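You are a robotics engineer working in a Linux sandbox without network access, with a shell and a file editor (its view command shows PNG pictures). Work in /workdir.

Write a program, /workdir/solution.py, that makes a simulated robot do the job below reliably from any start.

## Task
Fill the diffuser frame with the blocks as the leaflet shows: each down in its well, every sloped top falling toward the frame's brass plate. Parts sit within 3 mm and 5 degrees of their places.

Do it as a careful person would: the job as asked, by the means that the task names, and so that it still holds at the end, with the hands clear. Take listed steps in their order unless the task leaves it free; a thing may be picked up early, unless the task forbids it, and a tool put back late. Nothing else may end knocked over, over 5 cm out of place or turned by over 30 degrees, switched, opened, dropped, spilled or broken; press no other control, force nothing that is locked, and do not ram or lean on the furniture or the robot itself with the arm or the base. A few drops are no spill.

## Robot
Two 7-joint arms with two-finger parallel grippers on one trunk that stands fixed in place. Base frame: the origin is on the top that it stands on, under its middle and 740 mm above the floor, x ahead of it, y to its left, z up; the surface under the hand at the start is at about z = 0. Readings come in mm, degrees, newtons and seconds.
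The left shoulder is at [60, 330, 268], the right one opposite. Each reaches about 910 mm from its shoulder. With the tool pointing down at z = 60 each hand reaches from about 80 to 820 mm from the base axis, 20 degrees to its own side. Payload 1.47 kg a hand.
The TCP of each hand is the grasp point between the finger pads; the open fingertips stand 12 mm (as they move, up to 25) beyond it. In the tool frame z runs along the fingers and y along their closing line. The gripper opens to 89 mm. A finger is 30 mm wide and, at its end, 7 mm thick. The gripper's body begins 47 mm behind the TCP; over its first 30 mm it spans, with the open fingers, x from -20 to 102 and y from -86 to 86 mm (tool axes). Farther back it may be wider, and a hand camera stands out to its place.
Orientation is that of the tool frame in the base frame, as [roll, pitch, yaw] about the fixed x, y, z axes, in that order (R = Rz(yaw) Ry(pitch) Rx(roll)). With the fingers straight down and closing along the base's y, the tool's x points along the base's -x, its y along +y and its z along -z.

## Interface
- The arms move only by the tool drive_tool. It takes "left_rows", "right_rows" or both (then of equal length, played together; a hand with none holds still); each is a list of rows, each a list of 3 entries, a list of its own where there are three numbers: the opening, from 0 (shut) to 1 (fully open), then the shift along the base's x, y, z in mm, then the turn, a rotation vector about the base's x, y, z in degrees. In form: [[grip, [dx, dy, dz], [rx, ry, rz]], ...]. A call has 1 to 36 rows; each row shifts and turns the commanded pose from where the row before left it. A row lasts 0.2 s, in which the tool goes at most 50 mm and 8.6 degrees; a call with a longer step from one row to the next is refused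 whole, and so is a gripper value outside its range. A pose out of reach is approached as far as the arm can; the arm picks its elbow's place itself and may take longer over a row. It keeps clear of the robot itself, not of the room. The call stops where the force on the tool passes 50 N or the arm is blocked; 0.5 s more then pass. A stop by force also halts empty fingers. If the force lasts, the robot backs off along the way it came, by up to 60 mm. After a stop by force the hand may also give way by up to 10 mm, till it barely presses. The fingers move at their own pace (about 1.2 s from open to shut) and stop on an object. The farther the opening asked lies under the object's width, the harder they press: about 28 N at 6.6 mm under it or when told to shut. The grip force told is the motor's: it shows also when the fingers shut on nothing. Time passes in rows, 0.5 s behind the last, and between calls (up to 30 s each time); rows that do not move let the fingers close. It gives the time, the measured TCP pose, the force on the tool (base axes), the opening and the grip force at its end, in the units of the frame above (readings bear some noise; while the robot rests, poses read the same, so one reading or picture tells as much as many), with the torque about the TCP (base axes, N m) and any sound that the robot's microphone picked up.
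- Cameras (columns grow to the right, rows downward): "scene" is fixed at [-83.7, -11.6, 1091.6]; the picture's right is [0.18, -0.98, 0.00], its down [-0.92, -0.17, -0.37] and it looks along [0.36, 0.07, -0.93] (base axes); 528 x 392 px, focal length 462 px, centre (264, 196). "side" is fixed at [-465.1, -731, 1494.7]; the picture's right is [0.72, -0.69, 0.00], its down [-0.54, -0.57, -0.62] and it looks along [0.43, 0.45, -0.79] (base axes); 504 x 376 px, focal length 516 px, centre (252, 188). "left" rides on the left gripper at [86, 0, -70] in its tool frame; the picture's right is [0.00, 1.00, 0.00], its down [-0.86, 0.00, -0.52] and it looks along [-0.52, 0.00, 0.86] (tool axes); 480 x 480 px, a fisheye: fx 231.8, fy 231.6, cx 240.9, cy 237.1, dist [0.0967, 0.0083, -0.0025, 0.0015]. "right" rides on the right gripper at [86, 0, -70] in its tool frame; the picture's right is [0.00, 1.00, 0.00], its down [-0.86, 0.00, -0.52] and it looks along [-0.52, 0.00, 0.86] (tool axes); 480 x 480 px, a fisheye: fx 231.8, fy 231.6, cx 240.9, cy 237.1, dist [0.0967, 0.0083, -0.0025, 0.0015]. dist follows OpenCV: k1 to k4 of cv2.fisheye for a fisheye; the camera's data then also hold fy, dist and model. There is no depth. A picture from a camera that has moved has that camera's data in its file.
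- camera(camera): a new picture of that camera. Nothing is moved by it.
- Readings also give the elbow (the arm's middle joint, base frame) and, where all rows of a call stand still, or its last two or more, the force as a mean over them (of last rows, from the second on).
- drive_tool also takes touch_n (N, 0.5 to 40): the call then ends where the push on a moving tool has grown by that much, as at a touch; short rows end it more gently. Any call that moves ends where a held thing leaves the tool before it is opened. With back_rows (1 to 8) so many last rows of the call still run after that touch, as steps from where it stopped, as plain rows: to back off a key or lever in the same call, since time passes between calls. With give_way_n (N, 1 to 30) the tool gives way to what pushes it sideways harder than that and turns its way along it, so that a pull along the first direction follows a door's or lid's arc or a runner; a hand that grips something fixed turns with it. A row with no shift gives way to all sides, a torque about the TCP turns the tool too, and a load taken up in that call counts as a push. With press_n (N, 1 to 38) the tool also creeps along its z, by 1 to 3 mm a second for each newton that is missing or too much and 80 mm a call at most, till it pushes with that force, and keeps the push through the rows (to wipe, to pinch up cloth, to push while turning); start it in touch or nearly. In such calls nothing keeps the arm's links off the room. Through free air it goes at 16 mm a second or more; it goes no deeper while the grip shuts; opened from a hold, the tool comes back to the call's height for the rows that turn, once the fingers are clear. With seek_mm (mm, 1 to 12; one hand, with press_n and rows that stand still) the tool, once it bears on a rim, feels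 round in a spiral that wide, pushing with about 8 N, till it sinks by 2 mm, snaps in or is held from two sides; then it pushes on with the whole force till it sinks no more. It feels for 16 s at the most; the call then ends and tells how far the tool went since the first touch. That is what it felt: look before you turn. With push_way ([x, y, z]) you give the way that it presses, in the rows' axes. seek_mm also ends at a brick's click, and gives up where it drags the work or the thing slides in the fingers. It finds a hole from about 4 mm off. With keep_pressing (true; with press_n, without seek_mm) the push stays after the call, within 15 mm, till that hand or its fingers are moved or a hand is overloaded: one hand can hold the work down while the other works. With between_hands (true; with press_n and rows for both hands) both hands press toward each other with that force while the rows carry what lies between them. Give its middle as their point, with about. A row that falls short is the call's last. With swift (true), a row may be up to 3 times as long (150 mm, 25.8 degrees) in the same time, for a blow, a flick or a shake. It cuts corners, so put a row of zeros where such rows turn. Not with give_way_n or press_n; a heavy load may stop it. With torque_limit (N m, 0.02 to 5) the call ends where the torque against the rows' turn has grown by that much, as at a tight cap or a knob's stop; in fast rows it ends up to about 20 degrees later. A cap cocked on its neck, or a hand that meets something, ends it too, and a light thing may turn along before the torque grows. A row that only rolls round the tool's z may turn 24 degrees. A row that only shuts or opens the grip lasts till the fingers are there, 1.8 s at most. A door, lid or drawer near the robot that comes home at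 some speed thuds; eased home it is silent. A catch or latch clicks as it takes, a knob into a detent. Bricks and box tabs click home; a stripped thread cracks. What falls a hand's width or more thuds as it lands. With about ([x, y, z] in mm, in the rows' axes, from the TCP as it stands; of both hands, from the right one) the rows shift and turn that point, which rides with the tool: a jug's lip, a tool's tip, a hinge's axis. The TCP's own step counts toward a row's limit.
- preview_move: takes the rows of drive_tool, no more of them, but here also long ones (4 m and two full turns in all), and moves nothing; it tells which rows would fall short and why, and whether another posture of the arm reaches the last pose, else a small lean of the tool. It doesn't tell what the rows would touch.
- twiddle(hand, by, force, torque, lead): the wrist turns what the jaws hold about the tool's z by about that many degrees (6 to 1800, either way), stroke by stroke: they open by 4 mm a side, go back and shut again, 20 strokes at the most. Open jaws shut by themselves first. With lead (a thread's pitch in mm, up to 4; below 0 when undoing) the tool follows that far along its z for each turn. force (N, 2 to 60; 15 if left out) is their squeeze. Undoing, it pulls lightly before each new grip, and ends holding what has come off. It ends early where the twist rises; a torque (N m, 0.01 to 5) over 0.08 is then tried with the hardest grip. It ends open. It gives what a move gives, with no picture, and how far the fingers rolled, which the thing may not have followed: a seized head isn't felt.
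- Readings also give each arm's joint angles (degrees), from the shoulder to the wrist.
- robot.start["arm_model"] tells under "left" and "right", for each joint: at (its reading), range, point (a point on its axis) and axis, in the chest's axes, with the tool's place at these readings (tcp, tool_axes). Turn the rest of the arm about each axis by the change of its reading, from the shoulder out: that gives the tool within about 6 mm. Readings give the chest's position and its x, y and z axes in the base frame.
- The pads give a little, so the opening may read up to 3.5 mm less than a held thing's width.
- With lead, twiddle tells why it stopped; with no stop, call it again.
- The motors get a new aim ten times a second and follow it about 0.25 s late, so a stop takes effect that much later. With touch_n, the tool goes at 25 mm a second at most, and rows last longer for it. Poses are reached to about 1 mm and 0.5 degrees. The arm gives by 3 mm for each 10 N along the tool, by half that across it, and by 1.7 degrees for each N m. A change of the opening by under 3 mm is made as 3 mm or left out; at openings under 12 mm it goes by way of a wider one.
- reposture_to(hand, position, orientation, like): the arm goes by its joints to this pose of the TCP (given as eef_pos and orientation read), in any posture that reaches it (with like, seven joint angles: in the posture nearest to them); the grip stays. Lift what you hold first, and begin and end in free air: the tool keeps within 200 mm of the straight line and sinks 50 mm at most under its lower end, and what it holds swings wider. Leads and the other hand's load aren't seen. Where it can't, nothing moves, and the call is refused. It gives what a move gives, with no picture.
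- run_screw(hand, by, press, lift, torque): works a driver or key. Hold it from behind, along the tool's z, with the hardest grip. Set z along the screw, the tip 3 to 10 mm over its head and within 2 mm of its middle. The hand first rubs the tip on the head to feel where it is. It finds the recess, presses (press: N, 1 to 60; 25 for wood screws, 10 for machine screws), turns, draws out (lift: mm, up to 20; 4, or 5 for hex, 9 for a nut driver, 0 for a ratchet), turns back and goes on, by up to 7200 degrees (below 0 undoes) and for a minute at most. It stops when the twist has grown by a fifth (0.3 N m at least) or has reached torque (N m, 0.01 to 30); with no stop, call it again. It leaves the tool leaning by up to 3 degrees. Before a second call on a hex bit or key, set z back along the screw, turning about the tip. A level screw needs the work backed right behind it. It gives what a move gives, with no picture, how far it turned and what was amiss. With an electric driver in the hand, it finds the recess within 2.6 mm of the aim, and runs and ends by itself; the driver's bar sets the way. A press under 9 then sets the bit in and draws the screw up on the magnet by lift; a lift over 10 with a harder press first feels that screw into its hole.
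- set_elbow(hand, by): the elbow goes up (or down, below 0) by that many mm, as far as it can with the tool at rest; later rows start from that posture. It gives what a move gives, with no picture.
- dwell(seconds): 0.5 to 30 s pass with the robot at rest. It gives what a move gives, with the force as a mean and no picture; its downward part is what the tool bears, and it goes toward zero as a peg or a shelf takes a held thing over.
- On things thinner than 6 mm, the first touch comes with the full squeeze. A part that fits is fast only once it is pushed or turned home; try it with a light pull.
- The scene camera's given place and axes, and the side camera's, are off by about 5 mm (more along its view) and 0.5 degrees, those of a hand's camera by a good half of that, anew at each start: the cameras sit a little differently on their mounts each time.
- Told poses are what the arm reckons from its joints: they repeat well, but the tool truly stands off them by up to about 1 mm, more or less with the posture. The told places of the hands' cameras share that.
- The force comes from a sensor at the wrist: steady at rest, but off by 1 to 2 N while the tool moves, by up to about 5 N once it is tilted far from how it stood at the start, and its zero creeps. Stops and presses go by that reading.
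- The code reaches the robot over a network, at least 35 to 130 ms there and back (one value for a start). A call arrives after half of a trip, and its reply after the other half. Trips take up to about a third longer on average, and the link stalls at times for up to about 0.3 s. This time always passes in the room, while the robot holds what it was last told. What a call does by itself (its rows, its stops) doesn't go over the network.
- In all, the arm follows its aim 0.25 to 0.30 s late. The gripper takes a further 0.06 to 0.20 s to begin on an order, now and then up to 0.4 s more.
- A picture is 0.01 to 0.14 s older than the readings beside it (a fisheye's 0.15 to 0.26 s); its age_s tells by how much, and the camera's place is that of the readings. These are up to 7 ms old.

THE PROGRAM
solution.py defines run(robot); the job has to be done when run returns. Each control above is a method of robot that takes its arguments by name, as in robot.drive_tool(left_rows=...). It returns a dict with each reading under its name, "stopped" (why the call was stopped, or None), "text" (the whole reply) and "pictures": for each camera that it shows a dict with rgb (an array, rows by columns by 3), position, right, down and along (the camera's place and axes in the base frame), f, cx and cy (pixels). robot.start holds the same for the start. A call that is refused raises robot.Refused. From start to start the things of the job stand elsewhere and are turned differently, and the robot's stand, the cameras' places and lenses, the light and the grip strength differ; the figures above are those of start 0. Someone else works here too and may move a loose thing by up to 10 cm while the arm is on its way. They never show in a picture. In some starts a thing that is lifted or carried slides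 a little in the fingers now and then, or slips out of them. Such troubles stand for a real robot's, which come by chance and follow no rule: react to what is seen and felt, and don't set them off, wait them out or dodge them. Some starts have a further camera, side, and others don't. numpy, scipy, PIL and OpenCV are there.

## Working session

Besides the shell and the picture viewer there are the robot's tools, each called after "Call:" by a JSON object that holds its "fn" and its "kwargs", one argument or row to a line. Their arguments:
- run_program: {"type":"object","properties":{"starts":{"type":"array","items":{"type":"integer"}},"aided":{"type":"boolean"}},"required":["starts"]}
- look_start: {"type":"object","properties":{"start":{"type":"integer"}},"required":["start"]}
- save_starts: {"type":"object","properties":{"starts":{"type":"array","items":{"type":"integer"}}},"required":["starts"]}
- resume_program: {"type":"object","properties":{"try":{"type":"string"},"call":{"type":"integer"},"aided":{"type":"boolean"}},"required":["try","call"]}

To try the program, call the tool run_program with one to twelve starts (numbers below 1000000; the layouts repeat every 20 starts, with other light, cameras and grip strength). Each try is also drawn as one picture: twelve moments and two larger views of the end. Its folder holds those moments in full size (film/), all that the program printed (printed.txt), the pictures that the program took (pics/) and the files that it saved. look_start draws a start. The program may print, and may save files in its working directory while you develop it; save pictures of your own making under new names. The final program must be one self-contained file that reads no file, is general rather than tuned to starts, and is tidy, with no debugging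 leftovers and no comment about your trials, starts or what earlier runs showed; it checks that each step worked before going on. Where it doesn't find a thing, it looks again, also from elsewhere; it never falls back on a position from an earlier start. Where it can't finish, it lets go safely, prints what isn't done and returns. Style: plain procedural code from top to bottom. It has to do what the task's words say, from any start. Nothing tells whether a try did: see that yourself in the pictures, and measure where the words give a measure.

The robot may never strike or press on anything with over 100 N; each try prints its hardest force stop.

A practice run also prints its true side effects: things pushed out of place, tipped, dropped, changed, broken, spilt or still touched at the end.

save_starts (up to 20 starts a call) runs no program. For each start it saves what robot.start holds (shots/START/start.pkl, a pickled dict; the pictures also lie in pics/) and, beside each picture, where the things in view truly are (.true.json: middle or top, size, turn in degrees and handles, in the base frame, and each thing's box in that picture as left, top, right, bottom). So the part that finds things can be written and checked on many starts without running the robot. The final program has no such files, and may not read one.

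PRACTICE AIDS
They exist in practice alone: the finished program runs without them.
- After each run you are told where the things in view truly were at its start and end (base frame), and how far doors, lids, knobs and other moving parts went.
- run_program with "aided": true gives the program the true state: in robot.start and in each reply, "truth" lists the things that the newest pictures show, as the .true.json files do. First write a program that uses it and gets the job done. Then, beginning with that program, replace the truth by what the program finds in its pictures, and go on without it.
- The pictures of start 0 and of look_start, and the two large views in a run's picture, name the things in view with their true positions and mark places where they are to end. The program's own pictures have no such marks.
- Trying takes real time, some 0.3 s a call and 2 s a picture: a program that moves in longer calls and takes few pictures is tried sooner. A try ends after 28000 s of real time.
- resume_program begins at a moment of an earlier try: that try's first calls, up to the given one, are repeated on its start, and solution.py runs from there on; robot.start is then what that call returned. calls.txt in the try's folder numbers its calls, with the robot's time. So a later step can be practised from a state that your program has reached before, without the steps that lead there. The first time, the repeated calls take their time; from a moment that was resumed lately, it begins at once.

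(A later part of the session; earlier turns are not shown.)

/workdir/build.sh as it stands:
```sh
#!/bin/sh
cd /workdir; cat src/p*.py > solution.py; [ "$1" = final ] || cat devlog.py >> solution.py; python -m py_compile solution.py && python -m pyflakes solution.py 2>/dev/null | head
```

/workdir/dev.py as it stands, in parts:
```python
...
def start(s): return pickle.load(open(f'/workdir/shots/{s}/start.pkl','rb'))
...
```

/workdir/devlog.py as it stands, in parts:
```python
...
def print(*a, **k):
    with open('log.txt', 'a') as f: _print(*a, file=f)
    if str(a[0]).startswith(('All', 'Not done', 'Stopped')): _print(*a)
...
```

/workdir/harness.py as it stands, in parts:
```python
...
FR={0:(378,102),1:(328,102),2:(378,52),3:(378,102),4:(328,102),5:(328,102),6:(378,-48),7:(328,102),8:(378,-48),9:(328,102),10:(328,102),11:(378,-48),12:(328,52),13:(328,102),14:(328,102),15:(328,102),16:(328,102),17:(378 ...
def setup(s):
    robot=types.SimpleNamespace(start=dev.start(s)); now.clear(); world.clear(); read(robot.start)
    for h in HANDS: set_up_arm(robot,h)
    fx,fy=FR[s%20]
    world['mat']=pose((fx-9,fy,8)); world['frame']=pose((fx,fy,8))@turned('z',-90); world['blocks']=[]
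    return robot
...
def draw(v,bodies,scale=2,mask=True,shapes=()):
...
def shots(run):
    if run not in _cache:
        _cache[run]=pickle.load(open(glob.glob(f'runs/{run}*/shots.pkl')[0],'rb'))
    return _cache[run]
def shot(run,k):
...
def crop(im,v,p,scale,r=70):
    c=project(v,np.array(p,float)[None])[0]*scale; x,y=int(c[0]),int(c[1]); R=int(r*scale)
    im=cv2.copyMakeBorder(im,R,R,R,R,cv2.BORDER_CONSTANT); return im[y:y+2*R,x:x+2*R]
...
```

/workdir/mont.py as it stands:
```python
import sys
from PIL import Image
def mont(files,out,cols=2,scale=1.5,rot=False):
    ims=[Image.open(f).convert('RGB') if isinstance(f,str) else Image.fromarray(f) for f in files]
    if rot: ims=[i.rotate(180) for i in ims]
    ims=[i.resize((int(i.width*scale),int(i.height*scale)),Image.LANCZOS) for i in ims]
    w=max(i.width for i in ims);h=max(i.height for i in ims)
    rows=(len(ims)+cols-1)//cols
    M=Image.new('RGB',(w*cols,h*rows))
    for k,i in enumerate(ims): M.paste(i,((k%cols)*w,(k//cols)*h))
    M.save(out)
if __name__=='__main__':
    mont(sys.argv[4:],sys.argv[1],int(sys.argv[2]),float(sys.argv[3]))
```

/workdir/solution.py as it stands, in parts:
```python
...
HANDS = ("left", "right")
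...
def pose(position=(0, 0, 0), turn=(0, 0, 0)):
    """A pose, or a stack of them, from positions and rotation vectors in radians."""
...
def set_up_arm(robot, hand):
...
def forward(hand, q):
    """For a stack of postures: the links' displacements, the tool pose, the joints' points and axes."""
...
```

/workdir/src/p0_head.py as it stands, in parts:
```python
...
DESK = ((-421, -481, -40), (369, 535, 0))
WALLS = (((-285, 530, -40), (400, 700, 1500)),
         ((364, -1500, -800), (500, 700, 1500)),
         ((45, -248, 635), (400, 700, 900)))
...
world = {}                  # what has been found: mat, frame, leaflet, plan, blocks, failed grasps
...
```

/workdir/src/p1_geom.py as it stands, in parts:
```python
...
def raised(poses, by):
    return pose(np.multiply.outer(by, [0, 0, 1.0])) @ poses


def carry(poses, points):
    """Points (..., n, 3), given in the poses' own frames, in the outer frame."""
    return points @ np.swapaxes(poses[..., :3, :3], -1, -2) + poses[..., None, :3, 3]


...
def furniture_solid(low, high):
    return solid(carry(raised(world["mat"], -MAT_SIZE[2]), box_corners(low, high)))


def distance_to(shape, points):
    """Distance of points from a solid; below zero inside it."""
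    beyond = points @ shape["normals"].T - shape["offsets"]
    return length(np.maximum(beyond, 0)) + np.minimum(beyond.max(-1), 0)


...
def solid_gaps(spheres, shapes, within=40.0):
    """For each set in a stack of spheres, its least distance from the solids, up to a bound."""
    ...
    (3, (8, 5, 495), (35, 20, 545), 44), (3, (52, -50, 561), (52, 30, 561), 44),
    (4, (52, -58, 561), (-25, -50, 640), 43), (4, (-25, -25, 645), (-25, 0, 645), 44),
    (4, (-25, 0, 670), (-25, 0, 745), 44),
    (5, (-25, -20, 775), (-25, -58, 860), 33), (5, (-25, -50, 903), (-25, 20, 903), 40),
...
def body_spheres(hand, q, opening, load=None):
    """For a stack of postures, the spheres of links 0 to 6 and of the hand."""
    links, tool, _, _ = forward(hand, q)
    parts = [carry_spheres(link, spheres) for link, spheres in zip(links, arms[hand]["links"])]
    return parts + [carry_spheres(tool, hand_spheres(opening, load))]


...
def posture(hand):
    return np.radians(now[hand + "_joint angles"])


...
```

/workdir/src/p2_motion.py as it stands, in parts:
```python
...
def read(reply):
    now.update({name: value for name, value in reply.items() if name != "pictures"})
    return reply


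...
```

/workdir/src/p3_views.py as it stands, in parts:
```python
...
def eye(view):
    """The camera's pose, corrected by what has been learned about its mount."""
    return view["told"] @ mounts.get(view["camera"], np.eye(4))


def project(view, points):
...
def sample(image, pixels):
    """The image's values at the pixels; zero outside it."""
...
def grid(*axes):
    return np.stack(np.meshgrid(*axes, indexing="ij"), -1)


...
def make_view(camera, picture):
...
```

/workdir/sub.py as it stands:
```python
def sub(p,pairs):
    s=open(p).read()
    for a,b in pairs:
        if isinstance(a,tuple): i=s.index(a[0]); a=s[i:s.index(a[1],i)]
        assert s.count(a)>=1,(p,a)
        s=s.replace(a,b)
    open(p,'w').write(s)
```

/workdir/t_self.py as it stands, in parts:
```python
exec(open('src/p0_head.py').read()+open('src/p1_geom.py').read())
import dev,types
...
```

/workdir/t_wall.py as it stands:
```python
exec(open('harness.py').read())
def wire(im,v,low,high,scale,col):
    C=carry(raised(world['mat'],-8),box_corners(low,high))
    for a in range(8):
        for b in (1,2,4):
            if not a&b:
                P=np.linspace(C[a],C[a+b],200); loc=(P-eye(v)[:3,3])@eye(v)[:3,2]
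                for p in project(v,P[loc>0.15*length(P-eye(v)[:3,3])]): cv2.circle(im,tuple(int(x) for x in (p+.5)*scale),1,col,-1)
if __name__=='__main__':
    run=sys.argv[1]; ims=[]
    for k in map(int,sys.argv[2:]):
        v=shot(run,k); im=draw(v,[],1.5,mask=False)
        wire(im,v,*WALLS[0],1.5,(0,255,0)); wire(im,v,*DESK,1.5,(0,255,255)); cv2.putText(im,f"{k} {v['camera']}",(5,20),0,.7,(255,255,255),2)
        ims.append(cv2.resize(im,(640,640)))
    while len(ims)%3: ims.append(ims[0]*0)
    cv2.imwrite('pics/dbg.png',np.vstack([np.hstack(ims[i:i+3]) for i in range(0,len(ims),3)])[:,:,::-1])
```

View /workdir/pics/dbg.png

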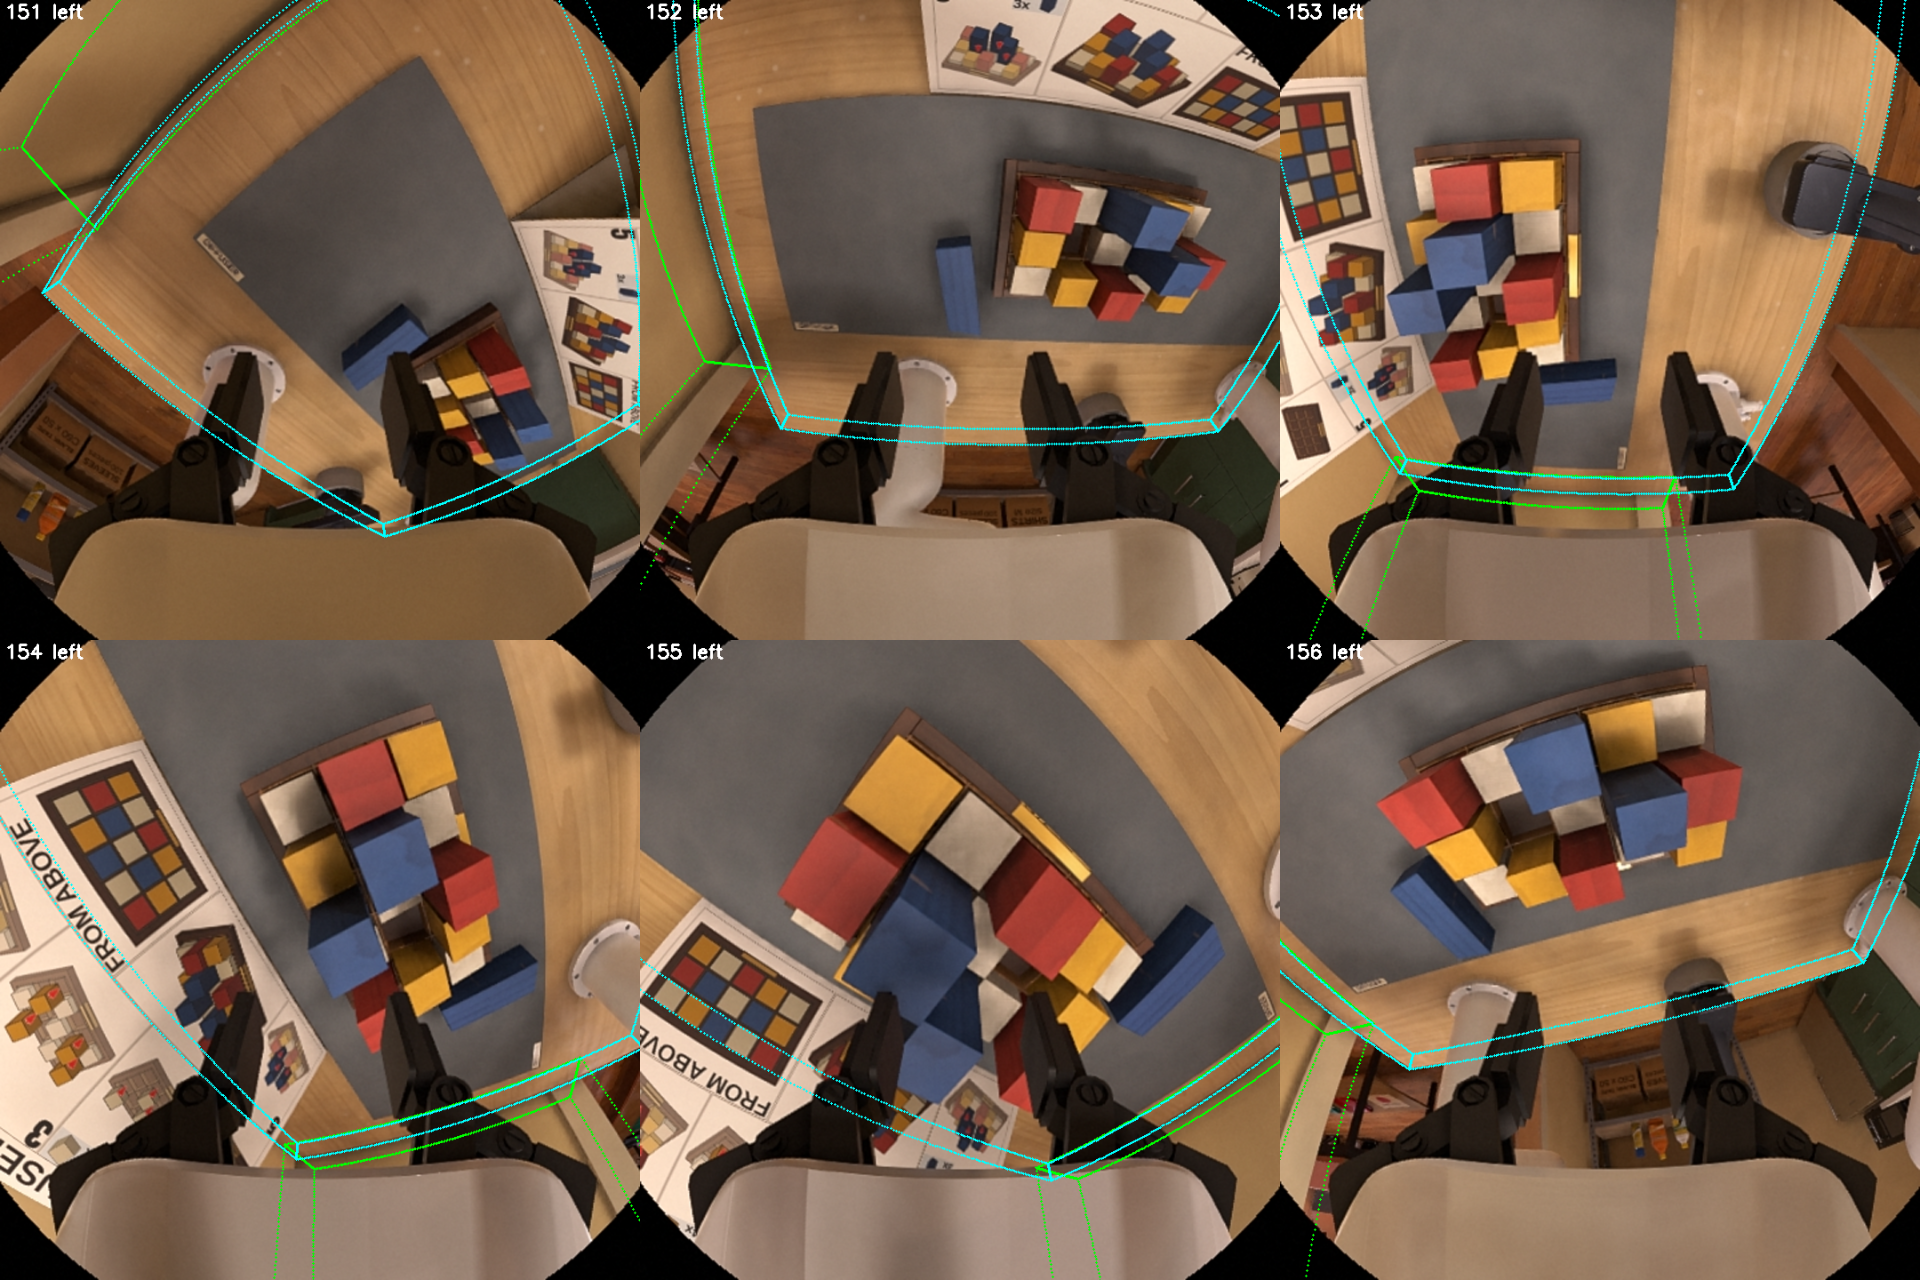

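```bash
cd /workdir && cat > t_dbg.py <<'EOF'
exec(open('t_wall.py').read().split("if __name__")[0])
ims=[]
for s in range(40):
    st=dev.start(s)
    if 'side' in st['pictures'] and FR[s%20]==(328,102):
        r=setup(s)
        for cam in ('side','scene'):
            v=make_view(cam,st['pictures'][cam]); v['rgb']=st['pictures'][cam]['rgb']
            im=draw(v,[],3,mask=False); wire(im,v,*WALLS[0],3,(0,255,0)); wire(im,v,*DESK,3,(0,255,255))
            q=np.radians([[58,-68,-30,158,-26,86,56]])
            for p in project(v,body_spheres('left',q,50)[4][0,:,:3]): cv2.circle(im,tuple(int(x) for x in (p+.5)*3),4,(255,0,0),-1)
            ims.append(im[:900,:900])
        print(s); break
cv2.imwrite('pics/dbg.png',np.hstack(ims)[:,:,::-1])
EOF
python t_dbg.py
```

```text
1
```

View /workdir/pics/dbg.png

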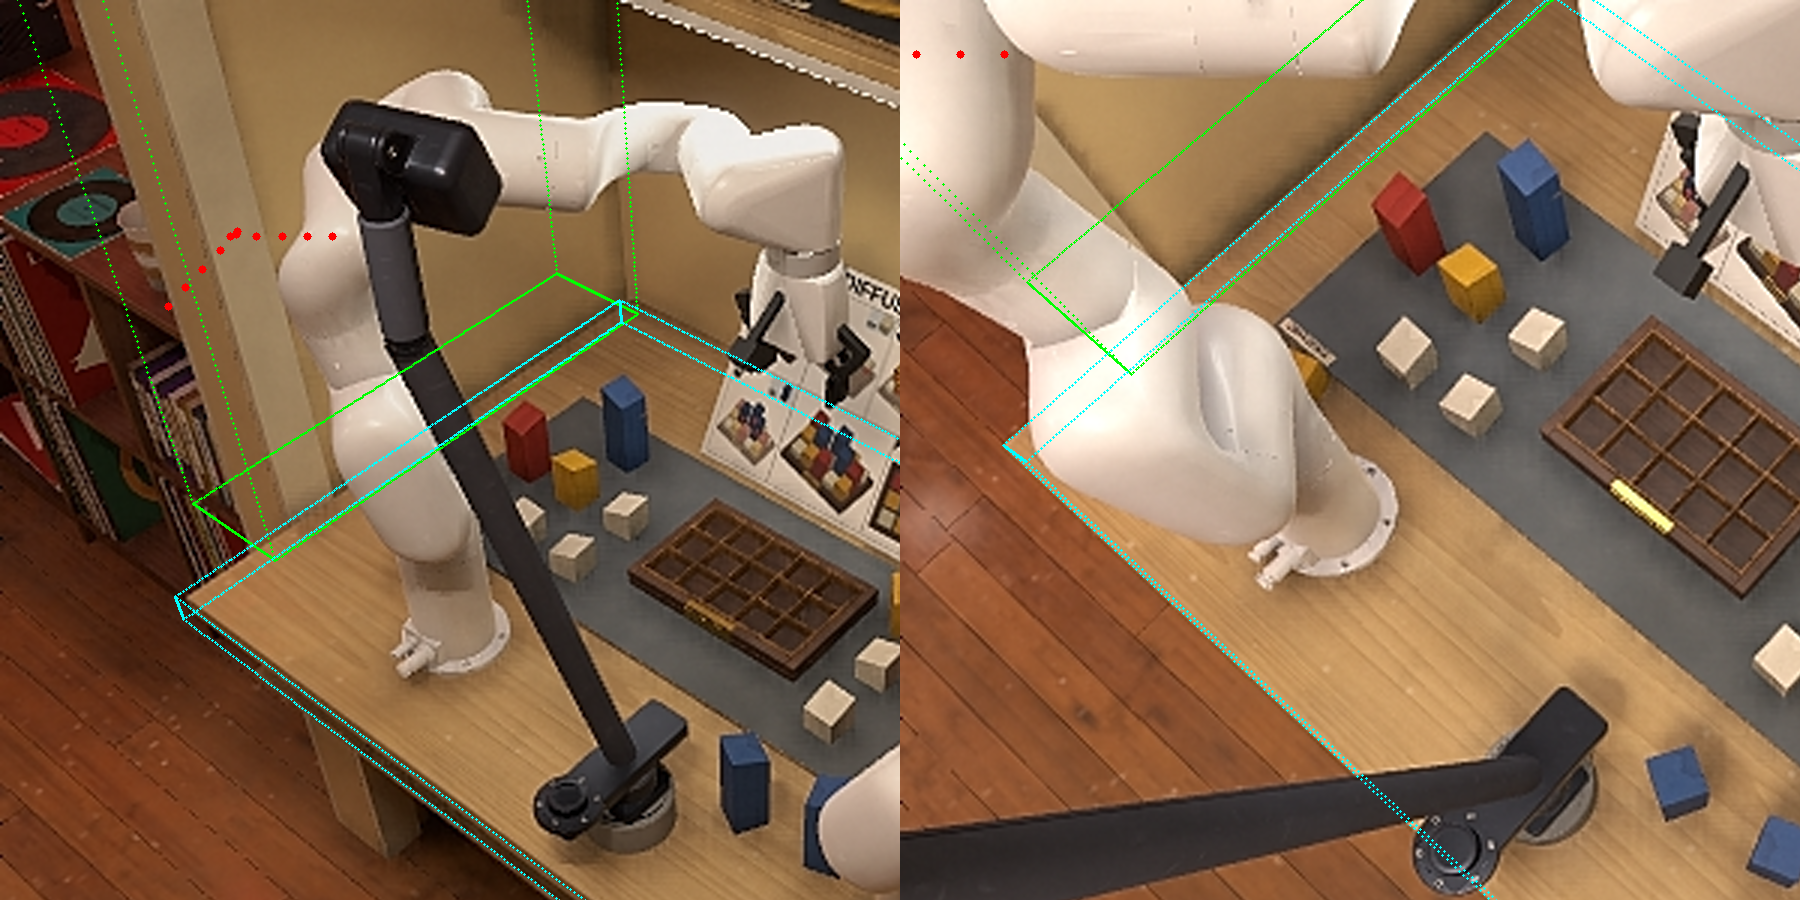

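```bash
cd /workdir && cat > t_dbg.py <<'EOF'
exec(open('t_wall.py').read().split("if __name__")[0])
# for each view, resample the picture onto (azimuth about the camera, height at the plane y=mat+530)
def ortho(v,yplane):
    P=grid(np.arange(700,-20,-2.0),np.arange(-400,-100,1.0),[0])[:,:,0]
    pts=carry(raised(world['mat'],-8),np.stack([P[...,1],0*P[...,0]+yplane,P[...,0]],-1))
    im=np.uint8(sample(v['rgb'].astype(np.float32),project(v,pts)))
    for x in range(0,300,50): im[:12,x]=255; im[-12:,x]=255
    im[::6,115]=(0,255,0)
    c=eye(v)[:3,3]-world['mat'][:3,3]
    im=np.ascontiguousarray(im); cv2.putText(im,'%d %d'%tuple(c[:2]),(5,30),0,.6,(255,255,255),2)
    return im
ims=[]
for s in (1,4,5,6,8,2,0):
    st=dev.start(s)
    if 'side' in st['pictures']:
        r=setup(s); v=make_view('side',st['pictures']['side']); v['rgb']=st['pictures']['side']['rgb']; ims.append(ortho(v,530))
ims=ims[:3]
for k in (151,152,154,156,0,1,2,3,5):
    v=shot('019_start67',k if k>100 else k+4); ims.append(ortho(v,530))
ims=ims[:12]
while len(ims)%6: ims.append(ims[0]*0)
cv2.imwrite('pics/dbg.png',np.vstack([np.hstack(ims[i:i+6]) for i in range(0,len(ims),6)])[:,:,::-1])
EOF
python t_dbg.py
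```

```text
(no output)
```

View /workdir/pics/dbg.png

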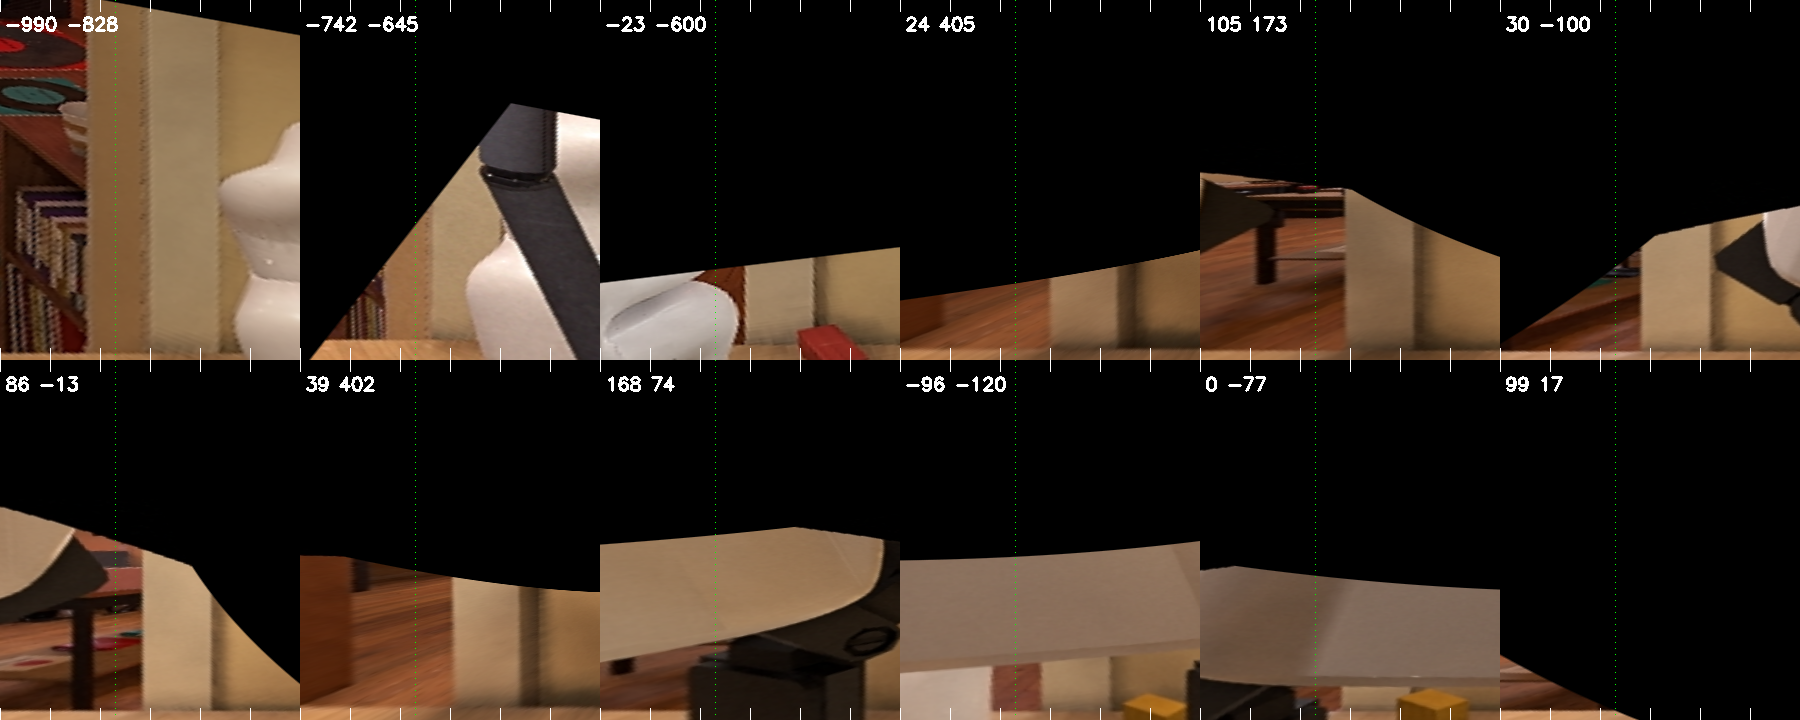

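```bash
cd /workdir && cat > t_dbg.py <<'EOF'
exec(open('harness.py').read())
v=shot('019_start67',150)
real=furniture_solid((-255,530,-40),(400,700,1500)); mine=furniture_solid(*WALLS[0])
q0=posture('left'); q1=np.radians([57.0, -67.0, -29.0, 159.0, -26.0, 86.0, 56.0])
Q=np.vstack([np.linspace(q0,q1,9),np.radians([[58,-68,-30,158,-28,87,58]])])
B=body_spheres('left',Q,50)
for k in range(2,8): print(k,solid_gaps(B[k],[real],300.).round(),solid_gaps(B[k],[mine],300.).round())
print(B[4][-1].round()); print(real['corners'][0])
print(np.degrees(world['mat'][1,0]))
EOF
python t_dbg.py; grep -n "REPOSTURE" runs/019_start67/log.txt | cut -c1-300 | tail -3;  grep -l "blocked" runs/*/log.txt
```

```text
2 [289. 277. 265. 251. 236. 219. 193. 163. 133. 129.] [282. 270. 257. 242. 227. 204. 175. 145. 116. 112.]
3 [300. 294. 269. 241. 209. 174. 137.  97.  56.  51.] [299. 276. 250. 220. 187. 151. 112.  72.  30.  25.]
4 [258. 241. 216. 187. 156. 123.  90.  60.  33.  27.] [252. 229. 202. 172. 141. 108.  77.  48.  18.  12.]
5 [173. 176. 178. 175. 174. 175. 171. 166. 166. 160.] [173. 176. 178. 175. 174. 175. 171. 166. 166. 160.]
6 [200. 212. 223. 235. 248. 263. 274. 284. 296. 290.] [200. 212. 223. 235. 248. 263. 274. 284. 296. 290.]
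7 [167. 178. 189. 201. 214. 229. 246. 265. 286. 280.] [167. 178. 189. 201. 214. 229. 246. 265. 286. 280.]
[[-16. 596. 394.  43.]
 [  4. 586. 411.  43.]
 [ 23. 575. 428.  43.]
 [ 42. 565. 445.  43.]
 [ 61. 555. 462.  43.]
 [ 49. 536. 473.  44.]
 [ 33. 520. 485.  44.]
 [ 50. 502. 484.  44.]
 [ 67. 484. 482.  44.]
 [ 84. 465. 481.  44.]
 [101. 447. 480.  44.]]
[ 64.5 631.4 -40. ]
-0.022832687201740823
122:[ 870| 862]    REPOSTURE None [63.0, 2.0, 0.0, 110.0, -0.0, 68.0, 152.0] [46.0, 3.0, 17.0, 109.0, -1.0, 68.0, 153.0]
176:[1206|1168]    REPOSTURE stopped (left hand): the arm was blocked (forearm on something outside); the commanded pose is now the measured one [57.0, -67.0, -29.0, 159.0, -26.0, 86.0, 56.0] [58.0, -68.0, -30.0, 158.0, -28.0, 87.0, 58.0]
runs/019_start67/log.txt
```

```bash
cd /workdir && ./build.sh final && cat >> solution.py <<'EOF'

def run(robot):
    import pickle
    st = pickle.load(open('/workdir/shots/7/start.pkl','rb'))
    import types
    read(st)
    for hand in HANDS: set_up_arm(types.SimpleNamespace(start=st), hand)
    read(robot.start)
    world['mat']=pose((319.3,101.3,8))
    real=furniture_solid((-255,530,-40),(400,700,1500))
    def go(q):
        tool = forward('left', q[None])[1][0]
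        angles = Rotation.from_matrix(tool[:3, :3]).as_euler("xyz", degrees=True)
        r = read(robot.reposture_to(hand='left', position=list(tool[:3, 3]), orientation=list(angles), like=list(np.degrees(q))))
        B=body_spheres('left',posture('left')[None],50)
        print(round(r['t'],1),np.degrees(q).round().tolist(), r['left_joint angles'], 'gap', [int(solid_gaps(B[k],[real],300.)[0]) for k in (3,4)], r['stopped'] and r['stopped'][:90])
        return r['stopped']
    q0=posture('left'); q1=np.radians([57.0, -67.0, -29.0, 159.0, -26.0, 86.0, 56.0])
    print(np.degrees(q0))
    for f in (0.5,0.8,0.9,0.95,1.0): go(q0+f*(q1-q0))
    for k in range(1,12):
        if go(q1+np.radians([2.*k,0,0,0,0,0,0])): break
    go(q0); go(q1)
EOF
```

```text
(no output)
```

Call:
{"fn": "resume_program", "kwargs": {
  "try": "019_start67",
  "call": 667
}}

```text
start 67: the program ran to its end; ended at 1217 s after 8 calls; force stops 0; side effects: none; picture: runs/020_start67/film.png
truly, at the start (base frame, mm): diffuser block middle [224.0, -93.0, 31.0], turned -94.0 degrees; diffuser block middle [168.0, 339.0, 44.0], turned -10.0 degrees; diffuser block middle [319.0, -178.0, 56.0], turned 6.0 degrees; diffuser block middle [319.0, 297.0, 31.0], turned -175.0 degrees; diffuser block middle [319.0, -263.0, 44.0], turned -90.0 degrees; diffuser block middle [414.0, -93.0, 44.0], turned 2.0 degrees; diffuser block middle [181.0, -161.0, 69.0], turned 125.0 degrees; diffuser block middle [224.0, 382.0, 31.0], turned -93.0 degrees; diffuser block middle [414.0, 382.0, 69.0], turned -6.0 degrees; diffuser block middle [414.0, -178.0, 56.0], turned -177.0 degrees; diffuser block middle [319.0, 467.0, 56.0], turned -94.0 degrees; diffuser block middle [224.0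, 297.0, 31.0], turned -174.0 degrees; diffuser block middle [222.0, -349.0, 61.0], turned 165.0 degrees; diffuser block middle [185.0, 518.0, 44.0], turned 65.0 degrees; diffuser block middle [319.0, -93.0, 31.0], turned -180.0 degrees; diffuser leaflet middle [574.0, 102.0, 133.0], turned -90.0 degrees
truly, at the end (base frame, mm): diffuser block middle [283.0, 57.0, 43.0], turned -90.0 degrees; diffuser block middle [284.0, 12.0, 56.0], turned -90.0 degrees; diffuser block middle [329.0, 12.0, 68.0], turned -90.0 degrees; diffuser block middle [283.0, 192.0, 43.0], turned -90.0 degrees; diffuser block middle [284.0, 147.0, 56.0], turned -89.0 degrees; diffuser block middle [375.0, 57.0, 56.0], turned -90.0 degrees; diffuser block middle [329.0, 57.0, 81.0], turned -90.0 degrees; diffuser block middle [328.0, 102.0, 43.0], turned -90.0 degrees; diffuser block middle [255.0, 271.0, 28.0], turned 127.0 degrees; diffuser block middle [283.0, 103.0, 68.0], turned -90.0 degrees; diffuser block middle [374.0, 193.0, 68.0], turned -90.0 degrees; diffuser block middle [374.0, 148.0, 43.0], turned -90.0 degrees; diffuser block middle [375.0, 102.0, 81.0], turned -90.0 degrees; diffuser block middle [329.0, 193.0, 56.0], turned -90.0 degrees; diffuser block middle [374.0, 12.0, 43.0], turned -90.0 degrees; diffuser frame middle [328.0, 102.0, 22.0], turned -90.0 degrees
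[-14.4 -48.8  -0.2 137.3  -0.3  91.5   0.4]
1206.2 [21.0, -58.0, -15.0, 148.0, -13.0, 89.0, 28.0] [20.3, -57.5, -14.1, 148.0, -12.5, 88.6, 27.6] gap [212, 159] None
1207.3 [43.0, -63.0, -23.0, 155.0, -21.0, 87.0, 45.0] [39.6, -62.2, -21.4, 154.8, -19.1, 86.0, 42.4] gap [134, 90] None
1208.2 [50.0, -65.0, -26.0, 157.0, -23.0, 87.0, 50.0] [46.4, -63.5, -23.8, 156.9, -21.2, 85.4, 48.0] gap [104, 69] None
1209.1 [53.0, -66.0, -28.0, 158.0, -25.0, 86.0, 53.0] [49.8, -64.4, -25.2, 158.2, -22.4, 84.8, 50.6] gap [88, 58] None
1210.3 [57.0, -67.0, -29.0, 159.0, -26.0, 86.0, 56.0] [58.4, -68.1, -29.9, 158.8, -27.2, 87.1, 57.5] gap [48, 25] stopped (left hand): the arm was blocked (forearm on something outside); the commanded pos
1212.1 [59.0, -67.0, -29.0, 159.0, -26.0, 86.0, 56.0] [55.2, -66.4, -27.8, 159.2, -24.8, 85.2, 54.3] gap [63, 39] stopped (left hand): the arm was blocked (forearm on something outside); the commanded pos
1214.2 [-14.0, -49.0, -0.0, 137.0, -0.0, 92.0, 0.0] [-14.1, -48.7, -0.2, 137.2, -0.4, 91.5, 0.7] gap [300, 257] None
1216.6 [57.0, -67.0, -29.0, 159.0, -26.0, 86.0, 56.0] [58.4, -68.0, -30.0, 158.6, -27.4, 87.4, 57.6] gap [48, 25] stopped (left hand): the arm was blocked (forearm on something outside); the commanded pos
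```

```bash
cd /workdir && cat > t_dbg.py <<'EOF'
exec(open('harness.py').read())
setup(0); rows=[]
for d in sorted(glob.glob('runs/01[6-9]*')):
    S=pickle.load(open(d+'/shots.pkl','rb'))
    mat=S[-1]['world']['mat']; world['mat']=mat
    real=furniture_solid((-255,530,-40),(400,700,1500)); back=[furniture_solid(*w) for w in WALLS[1:]]
    Q=np.radians([s['now']['left_joint angles'] for s in S])
    B=np.concatenate(body_spheres('left',Q,50)[2:7],1)
    ymax=(B[...,1]+B[...,3]).max(1)-mat[1,3]; gap=solid_gaps(B,[real],300.)
    Q2=np.radians([s['now']['right_joint angles'] for s in S]); B2=np.concatenate(body_spheres('right',Q2,50)[2:7],1)
    print(d[5:],mat[:2,3].round(),'ymax %.0f (gap %.0f)'%(ymax.max(),gap[ymax.argmax()]),'mingap',np.sort(gap)[:6].round(), 'back',solid_gaps(B,back,300.).min().round(),solid_gaps(B2,back,300.).min().round())
EOF
python t_dbg.py
```

```text
016_start45 [319. 104.] ymax 515 (gap 56) mingap [35. 36. 56. 62. 62. 64.] back 36.0 5.0
016_start46 [369. -47.] ymax 556 (gap 55) mingap [19. 19. 24. 24. 24. 24.] back 42.0 38.0
016_start49 [320. 102.] ymax 518 (gap 53) mingap [53. 58. 62. 66. 76. 76.] back 45.0 51.0
016_start50 [320. 103.] ymax 517 (gap 54) mingap [43. 44. 54. 65. 66. 69.] back -21.0 48.0
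016_start52 [319.  53.] ymax 509 (gap 21) mingap [21. 22. 23. 26. 51. 54.] back 17.0 28.0
016_start54 [320. 102.] ymax 517 (gap 54) mingap [32. 32. 38. 54. 64. 87.] back 27.0 24.0
016_start56 [320. 103.] ymax 516 (gap 55) mingap [37. 38. 55. 59. 61. 65.] back 45.0 39.0
016_start59 [369.  53.] ymax 512 (gap 42) mingap [42. 48. 51. 53. 60. 64.] back 46.0 37.0
017_start40 [369. 102.] ymax 497 (gap 33) mingap [ 33.  34.  89. 107. 107. 111.] back 10.0 28.0
017_start41 [319. 104.] ymax 516 (gap 54) mingap [54. 55. 56. 58. 65. 71.] back -13.0 26.0
017_start42 [370.  53.] ymax 535 (gap 92) mingap [41. 41. 52. 52. 54. 65.] back 2.0 28.0
017_start43 [369. 103.] ymax 466 (gap 98) mingap [ 98. 101. 109. 111. 111. 111.] back 14.0 28.0
017_start44 [319. 102.] ymax 517 (gap 54) mingap [54. 64. 68. 71. 72. 74.] back 29.0 16.0
017_start47 [320. 103.] ymax 516 (gap 53) mingap [28. 31. 53. 60. 60. 63.] back -5.0 24.0
017_start48 [370. -48.] ymax 589 (gap 23) mingap [18. 19. 23. 23. 23. 23.] back 36.0 29.0
017_start51 [369. -48.] ymax 560 (gap 113) mingap [22. 23. 23. 23. 23. 23.] back 25.0 26.0
018_start60 [370. 103.] ymax 497 (gap 33) mingap [ 33.  34.  55.  61.  80. 110.] back 43.0 53.0
018_start61 [320. 104.] ymax 498 (gap 78) mingap [54. 58. 59. 73. 78. 87.] back -18.0 23.0
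018_start62 [370.  53.] ymax 468 (gap 131) mingap [64. 77. 80. 84. 87. 92.] back 13.0 37.0
018_start69 [320. 103.] ymax 492 (gap 86) mingap [58. 67. 75. 77. 86. 98.] back 28.0 51.0
018_start71 [370. -48.] ymax 556 (gap 58) mingap [21. 22. 22. 22. 22. 22.] back 39.0 37.0
018_start72 [319.  53.] ymax 499 (gap 84) mingap [39. 39. 47. 50. 52. 55.] back -14.0 27.0
018_start76 [319. 102.] ymax 494 (gap 36) mingap [ 36.  36.  58.  67.  99. 104.] back 4.0 38.0
018_start79 [369.  53.] ymax 479 (gap 51) mingap [51. 56. 60. 65. 77. 80.] back 29.0 27.0
019_start41 [319. 104.] ymax 512 (gap 60) mingap [51. 51. 58. 58. 60. 62.] back -13.0 27.0
019_start42 [369.  53.] ymax 516 (gap 64) mingap [51. 59. 64. 77. 80. 83.] back 2.0 28.0
019_start51 [369. -48.] ymax 557 (gap 58) mingap [24. 24. 24. 24. 24. 24.] back 27.0 37.0
019_start63 [370. 103.] ymax 465 (gap 97) mingap [ 86.  97. 103. 108. 111. 111.] back 19.0 28.0
019_start64 [319. 101.] ymax 493 (gap 83) mingap [58. 71. 81. 83. 83. 86.] back 28.0 24.0
019_start65 [319. 103.] ymax 517 (gap 53) mingap [34. 35. 42. 43. 45. 50.] back 11.0 25.0
019_start66 [370. -48.] ymax 555 (gap 94) mingap [13. 14. 17. 22. 30. 30.] back 30.0 27.0
019_start67 [319. 101.] ymax 532 (gap 35) mingap [35. 51. 71. 73. 73. 82.] back 2.0 29.0
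```

```bash
cd /workdir && cat > t_dbg.py <<'EOF'
exec(open('harness.py').read())
setup(0); rows=[]
for d in sorted(glob.glob('runs/01[0-9]*')):
    try: S=pickle.load(open(d+'/shots.pkl','rb'))
    except Exception: continue
    if 'world' not in S[-1] or 'mat' not in S[-1]['world']: continue
    mat=S[-1]['world']['mat']; world['mat']=mat
    real=furniture_solid((-255,530,-40),(400,700,1500))
    Q=np.radians([s['now']['left_joint angles'] for s in S])
    for k,B in enumerate(body_spheres('left',Q,50)[:7]):
        D=distance_to(real,B[...,:3])-B[...,3]
        for i in np.flatnonzero(D.min(1)<36):
            j=D[i].argmin(); rows.append((k,round(D[i,j]),j,(B[i,j,:3]-mat[:3,3]).round().tolist(),np.degrees(Q[i]).round().tolist()[:5],d[5:]))
for k in range(7):
    seen=set()
    for r in sorted(r for r in rows if r[0]==k):
        key=(r[2],round(r[3][0]/40))
        if key not in seen and len(seen)<9: print(*r)
        seen.add(key)
EOF
python t_dbg.py
```

```text
3 28 6 [-200.0, 458.0, 440.0] [105.0, -64.0, -28.0, 164.0, -25.0] 010_start9
4 32 0 [-120.0, 455.0, 404.0] [105.0, -64.0, -28.0, 164.0, -25.0] 010_start9
4 35 2 [-301.0, 468.0, 429.0] [57.0, -66.0, -28.0, 158.0, -26.0] 019_start67
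5 13 5 [-189.0, 477.0, 493.0] [-16.0, -54.0, -2.0, 154.0, -2.0] 019_start66
5 15 4 [-225.0, 482.0, 513.0] [14.0, -61.0, -14.0, 152.0, -12.0] 013_start11
5 17 5 [-173.0, 473.0, 528.0] [-18.0, -50.0, 0.0, 146.0, 0.0] 019_start66
5 22 5 [-234.0, 468.0, 537.0] [-26.0, -62.0, 0.0, 149.0, 0.0] 017_start51
5 23 4 [-212.0, 474.0, 511.0] [25.0, -63.0, -16.0, 151.0, -8.0] 017_start48
5 27 5 [-139.0, 463.0, 381.0] [-13.0, -35.0, -2.0, 157.0, 48.0] 018_start71
5 32 5 [159.0, 458.0, 334.0] [-23.0, 25.0, -0.0, 103.0, 25.0] 016_start54
6 18 3 [-104.0, 470.0, 450.0] [-39.0, -54.0, 12.0, 158.0, 10.0] 017_start48
6 21 2 [-102.0, 469.0, 338.0] [-28.0, -40.0, -25.0, 169.0, 2.0] 016_start52
6 21 2 [-42.0, 469.0, 395.0] [-13.0, -35.0, -2.0, 157.0, 48.0] 018_start71
6 23 3 [-164.0, 465.0, 462.0] [-59.0, -56.0, -3.0, 157.0, 12.0] 016_start52
6 30 6 [-93.0, 458.0, 226.0] [-53.0, -19.0, -6.0, 167.0, -31.0] 013_start36
6 31 6 [-118.0, 457.0, 229.0] [-54.0, -23.0, -6.0, 168.0, -4.0] 017_start47
6 32 6 [-144.0, 456.0, 451.0] [-26.0, -62.0, 0.0, 149.0, 0.0] 017_start51
6 36 3 [-100.0, 452.0, 345.0] [-17.0, -46.0, -3.0, 173.0, -2.0] 019_start66
```

```bash
cd /workdir && cat > t_dbg.py <<'EOF'
exec(open('harness.py').read())
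ims=[]
for s in range(40):
    st=dev.start(s); r=setup(s)
    for cam in ('side','scene'):
        if cam not in st['pictures']: continue
        v=make_view(cam,st['pictures'][cam]); v['rgb']=st['pictures'][cam]['rgb']
        B=body_spheres('left',posture('left')[None],89)
        c=B[4][0,3,:3]; p=project(v,c[None])[0]
        if not (60<p[0]<440 and 50<p[1]<320): continue
        im=draw(v,[],4,mask=False)
        for k,col in ((3,(0,0,255)),(4,(255,0,0)),(5,(0,160,0))):
            m=np.zeros(im.shape[:2],np.uint8)
            for sp in B[k][0]:
                pp=project(v,sp[None,:3])[0]; rr=v['focal'][0]*sp[3]/((sp[:3]-eye(v)[:3,3])@eye(v)[:3,2])
                cv2.circle(m,tuple(int(x) for x in (pp+.5)*4),int(rr*4),1,-1)
            cv2.drawContours(im,cv2.findContours(m,cv2.RETR_LIST,cv2.CHAIN_APPROX_NONE)[0],-1,col,1)
        x=cv2.resize(crop(im,v,c,4,80 if cam=='side' else 130),(450,450)); cv2.putText(x,f'{s} {cam}',(5,20),0,.6,(0,255,255),2); ims.append(x)
print(len(ims)); ims=ims[::max(1,len(ims)//12)][:12]
while len(ims)%4: ims.append(ims[0]*0)
cv2.imwrite('pics/dbg.png',np.vstack([np.hstack(ims[i:i+4]) for i in range(0,len(ims),4)])[:,:,::-1])
EOF
python t_dbg.py
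```

```text
5
```

View /workdir/pics/dbg.png

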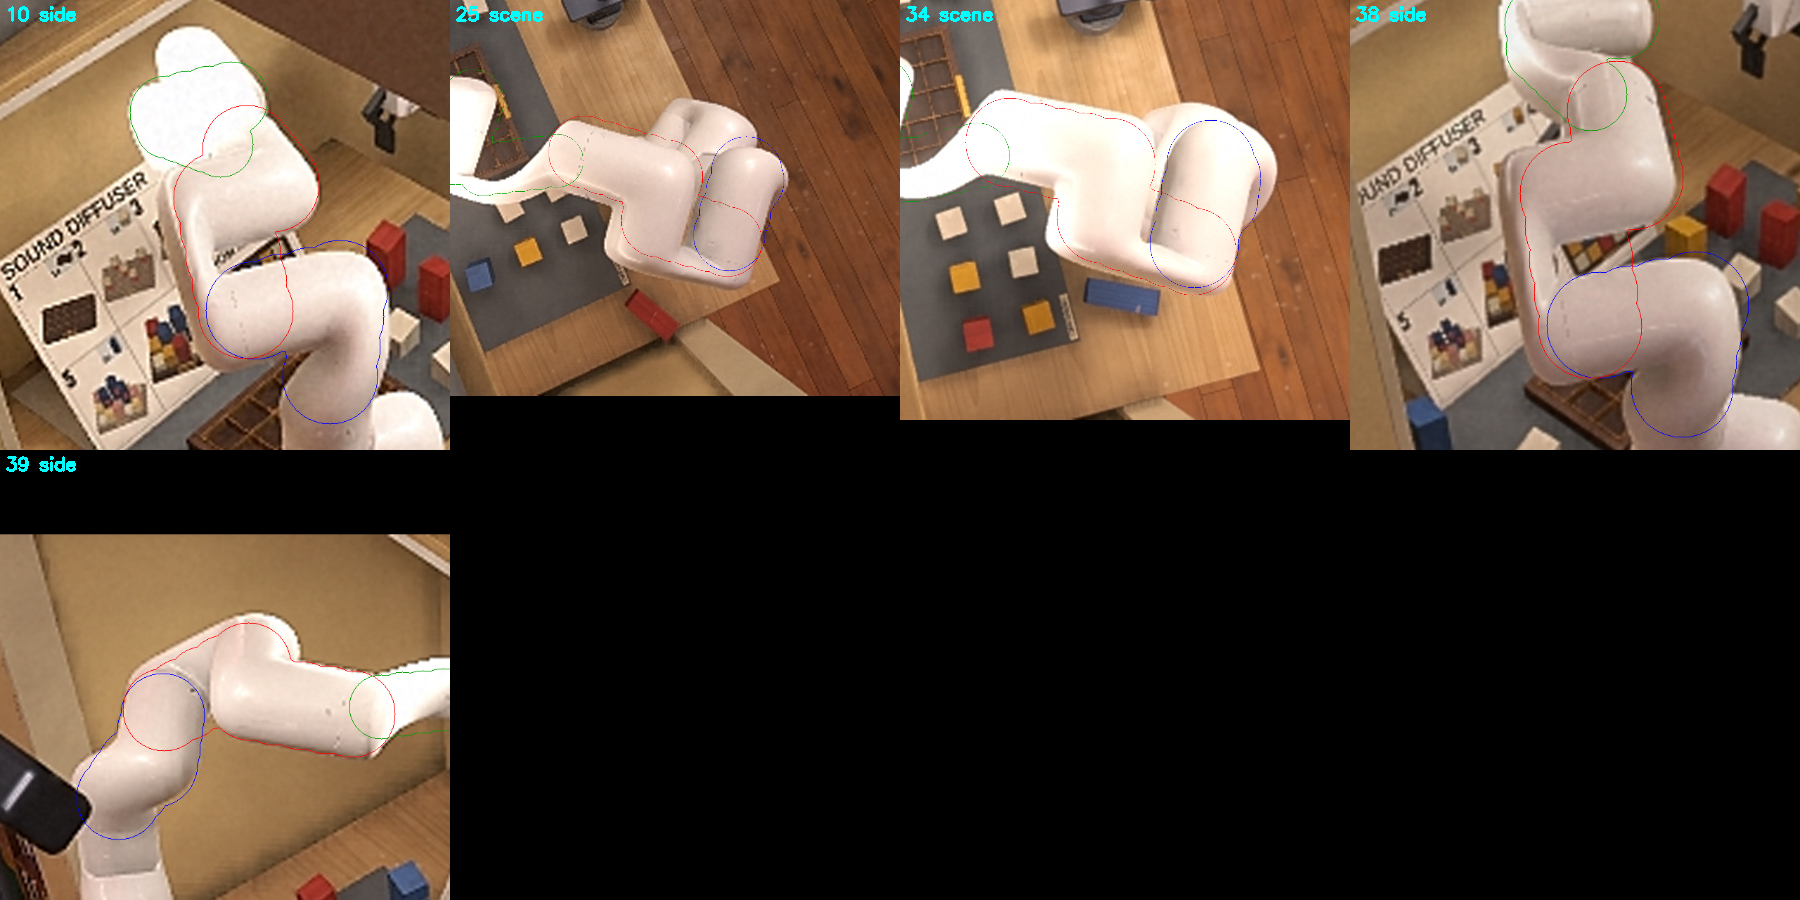

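```bash
cd /workdir && python - <<'EOF'
from sub import sub
sub('src/p1_geom.py',[("""    (4, (52, -58, 561), (-25, -50, 640), 43), (4, (-25, -25, 645), (-25, 0, 645), 44),
""","""    (4, (52, -68, 561), (-25, -68, 643), 50), (4, (-25, -30, 645), (-25, 0, 645), 44),
""")])
EOF
cat > t_dbg.py <<'EOF'
exec(open('harness.py').read())
ims=[]
def ov(v,hand,k0,R,tag):
    B=body_spheres(hand,posture(hand)[None],89)
    c=B[k0][0,len(B[k0][0])//2,:3]; p=project(v,c[None])[0]
    if not (70<p[0]<430 and 70<p[1]<320): return
    im=draw(v,[],4,mask=False)
    for k,col in ((1,(0,160,160)),(2,(200,0,200)),(3,(0,0,255)),(4,(255,0,0)),(5,(0,160,0)),(6,(0,0,0))):
        m=np.zeros(im.shape[:2],np.uint8)
        for sp in B[k][0]:
            pp=project(v,sp[None,:3])[0]; rr=v['focal'][0]*sp[3]/((sp[:3]-eye(v)[:3,3])@eye(v)[:3,2])
            cv2.circle(m,tuple(int(x) for x in (pp+.5)*4),int(rr*4),1,-1)
        cv2.drawContours(im,cv2.findContours(m,cv2.RETR_LIST,cv2.CHAIN_APPROX_NONE)[0],-1,col,1)
    x=cv2.resize(crop(im,v,c,4,R),(480,480)); cv2.putText(x,tag,(5,20),0,.6,(0,255,255),2); ims.append(x)
for s in range(40):
    st=dev.start(s); r=setup(s)
    for cam in ('side','scene'):
        if cam not in st['pictures']: continue
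        v=make_view(cam,st['pictures'][cam]); v['rgb']=st['pictures'][cam]['rgb']
        for hand in HANDS: ov(v,hand,4,110 if cam=='side' else 130,f'{s} {cam} {hand}')
print(len(ims)); ims=ims[::max(1,len(ims)//8)][:8]
while len(ims)%4: ims.append(ims[0]*0)
cv2.imwrite('pics/dbg.png',np.vstack([np.hstack(ims[i:i+4]) for i in range(0,len(ims),4)])[:,:,::-1])
v=shot('019_start67',150)
real=furniture_solid((-255,530,-40),(400,700,1500))
print(solid_gaps(body_spheres('left',np.radians([[58.4, -68.1, -29.9, 158.8, -27.2, 87.1, 57.5],[55.2, -66.4, -27.8, 159.2, -24.8, 85.2, 54.3]]),50)[4],[real],300.))
EOF
python t_dbg.py
```

```text
20
[ 7.2 20.2]
```

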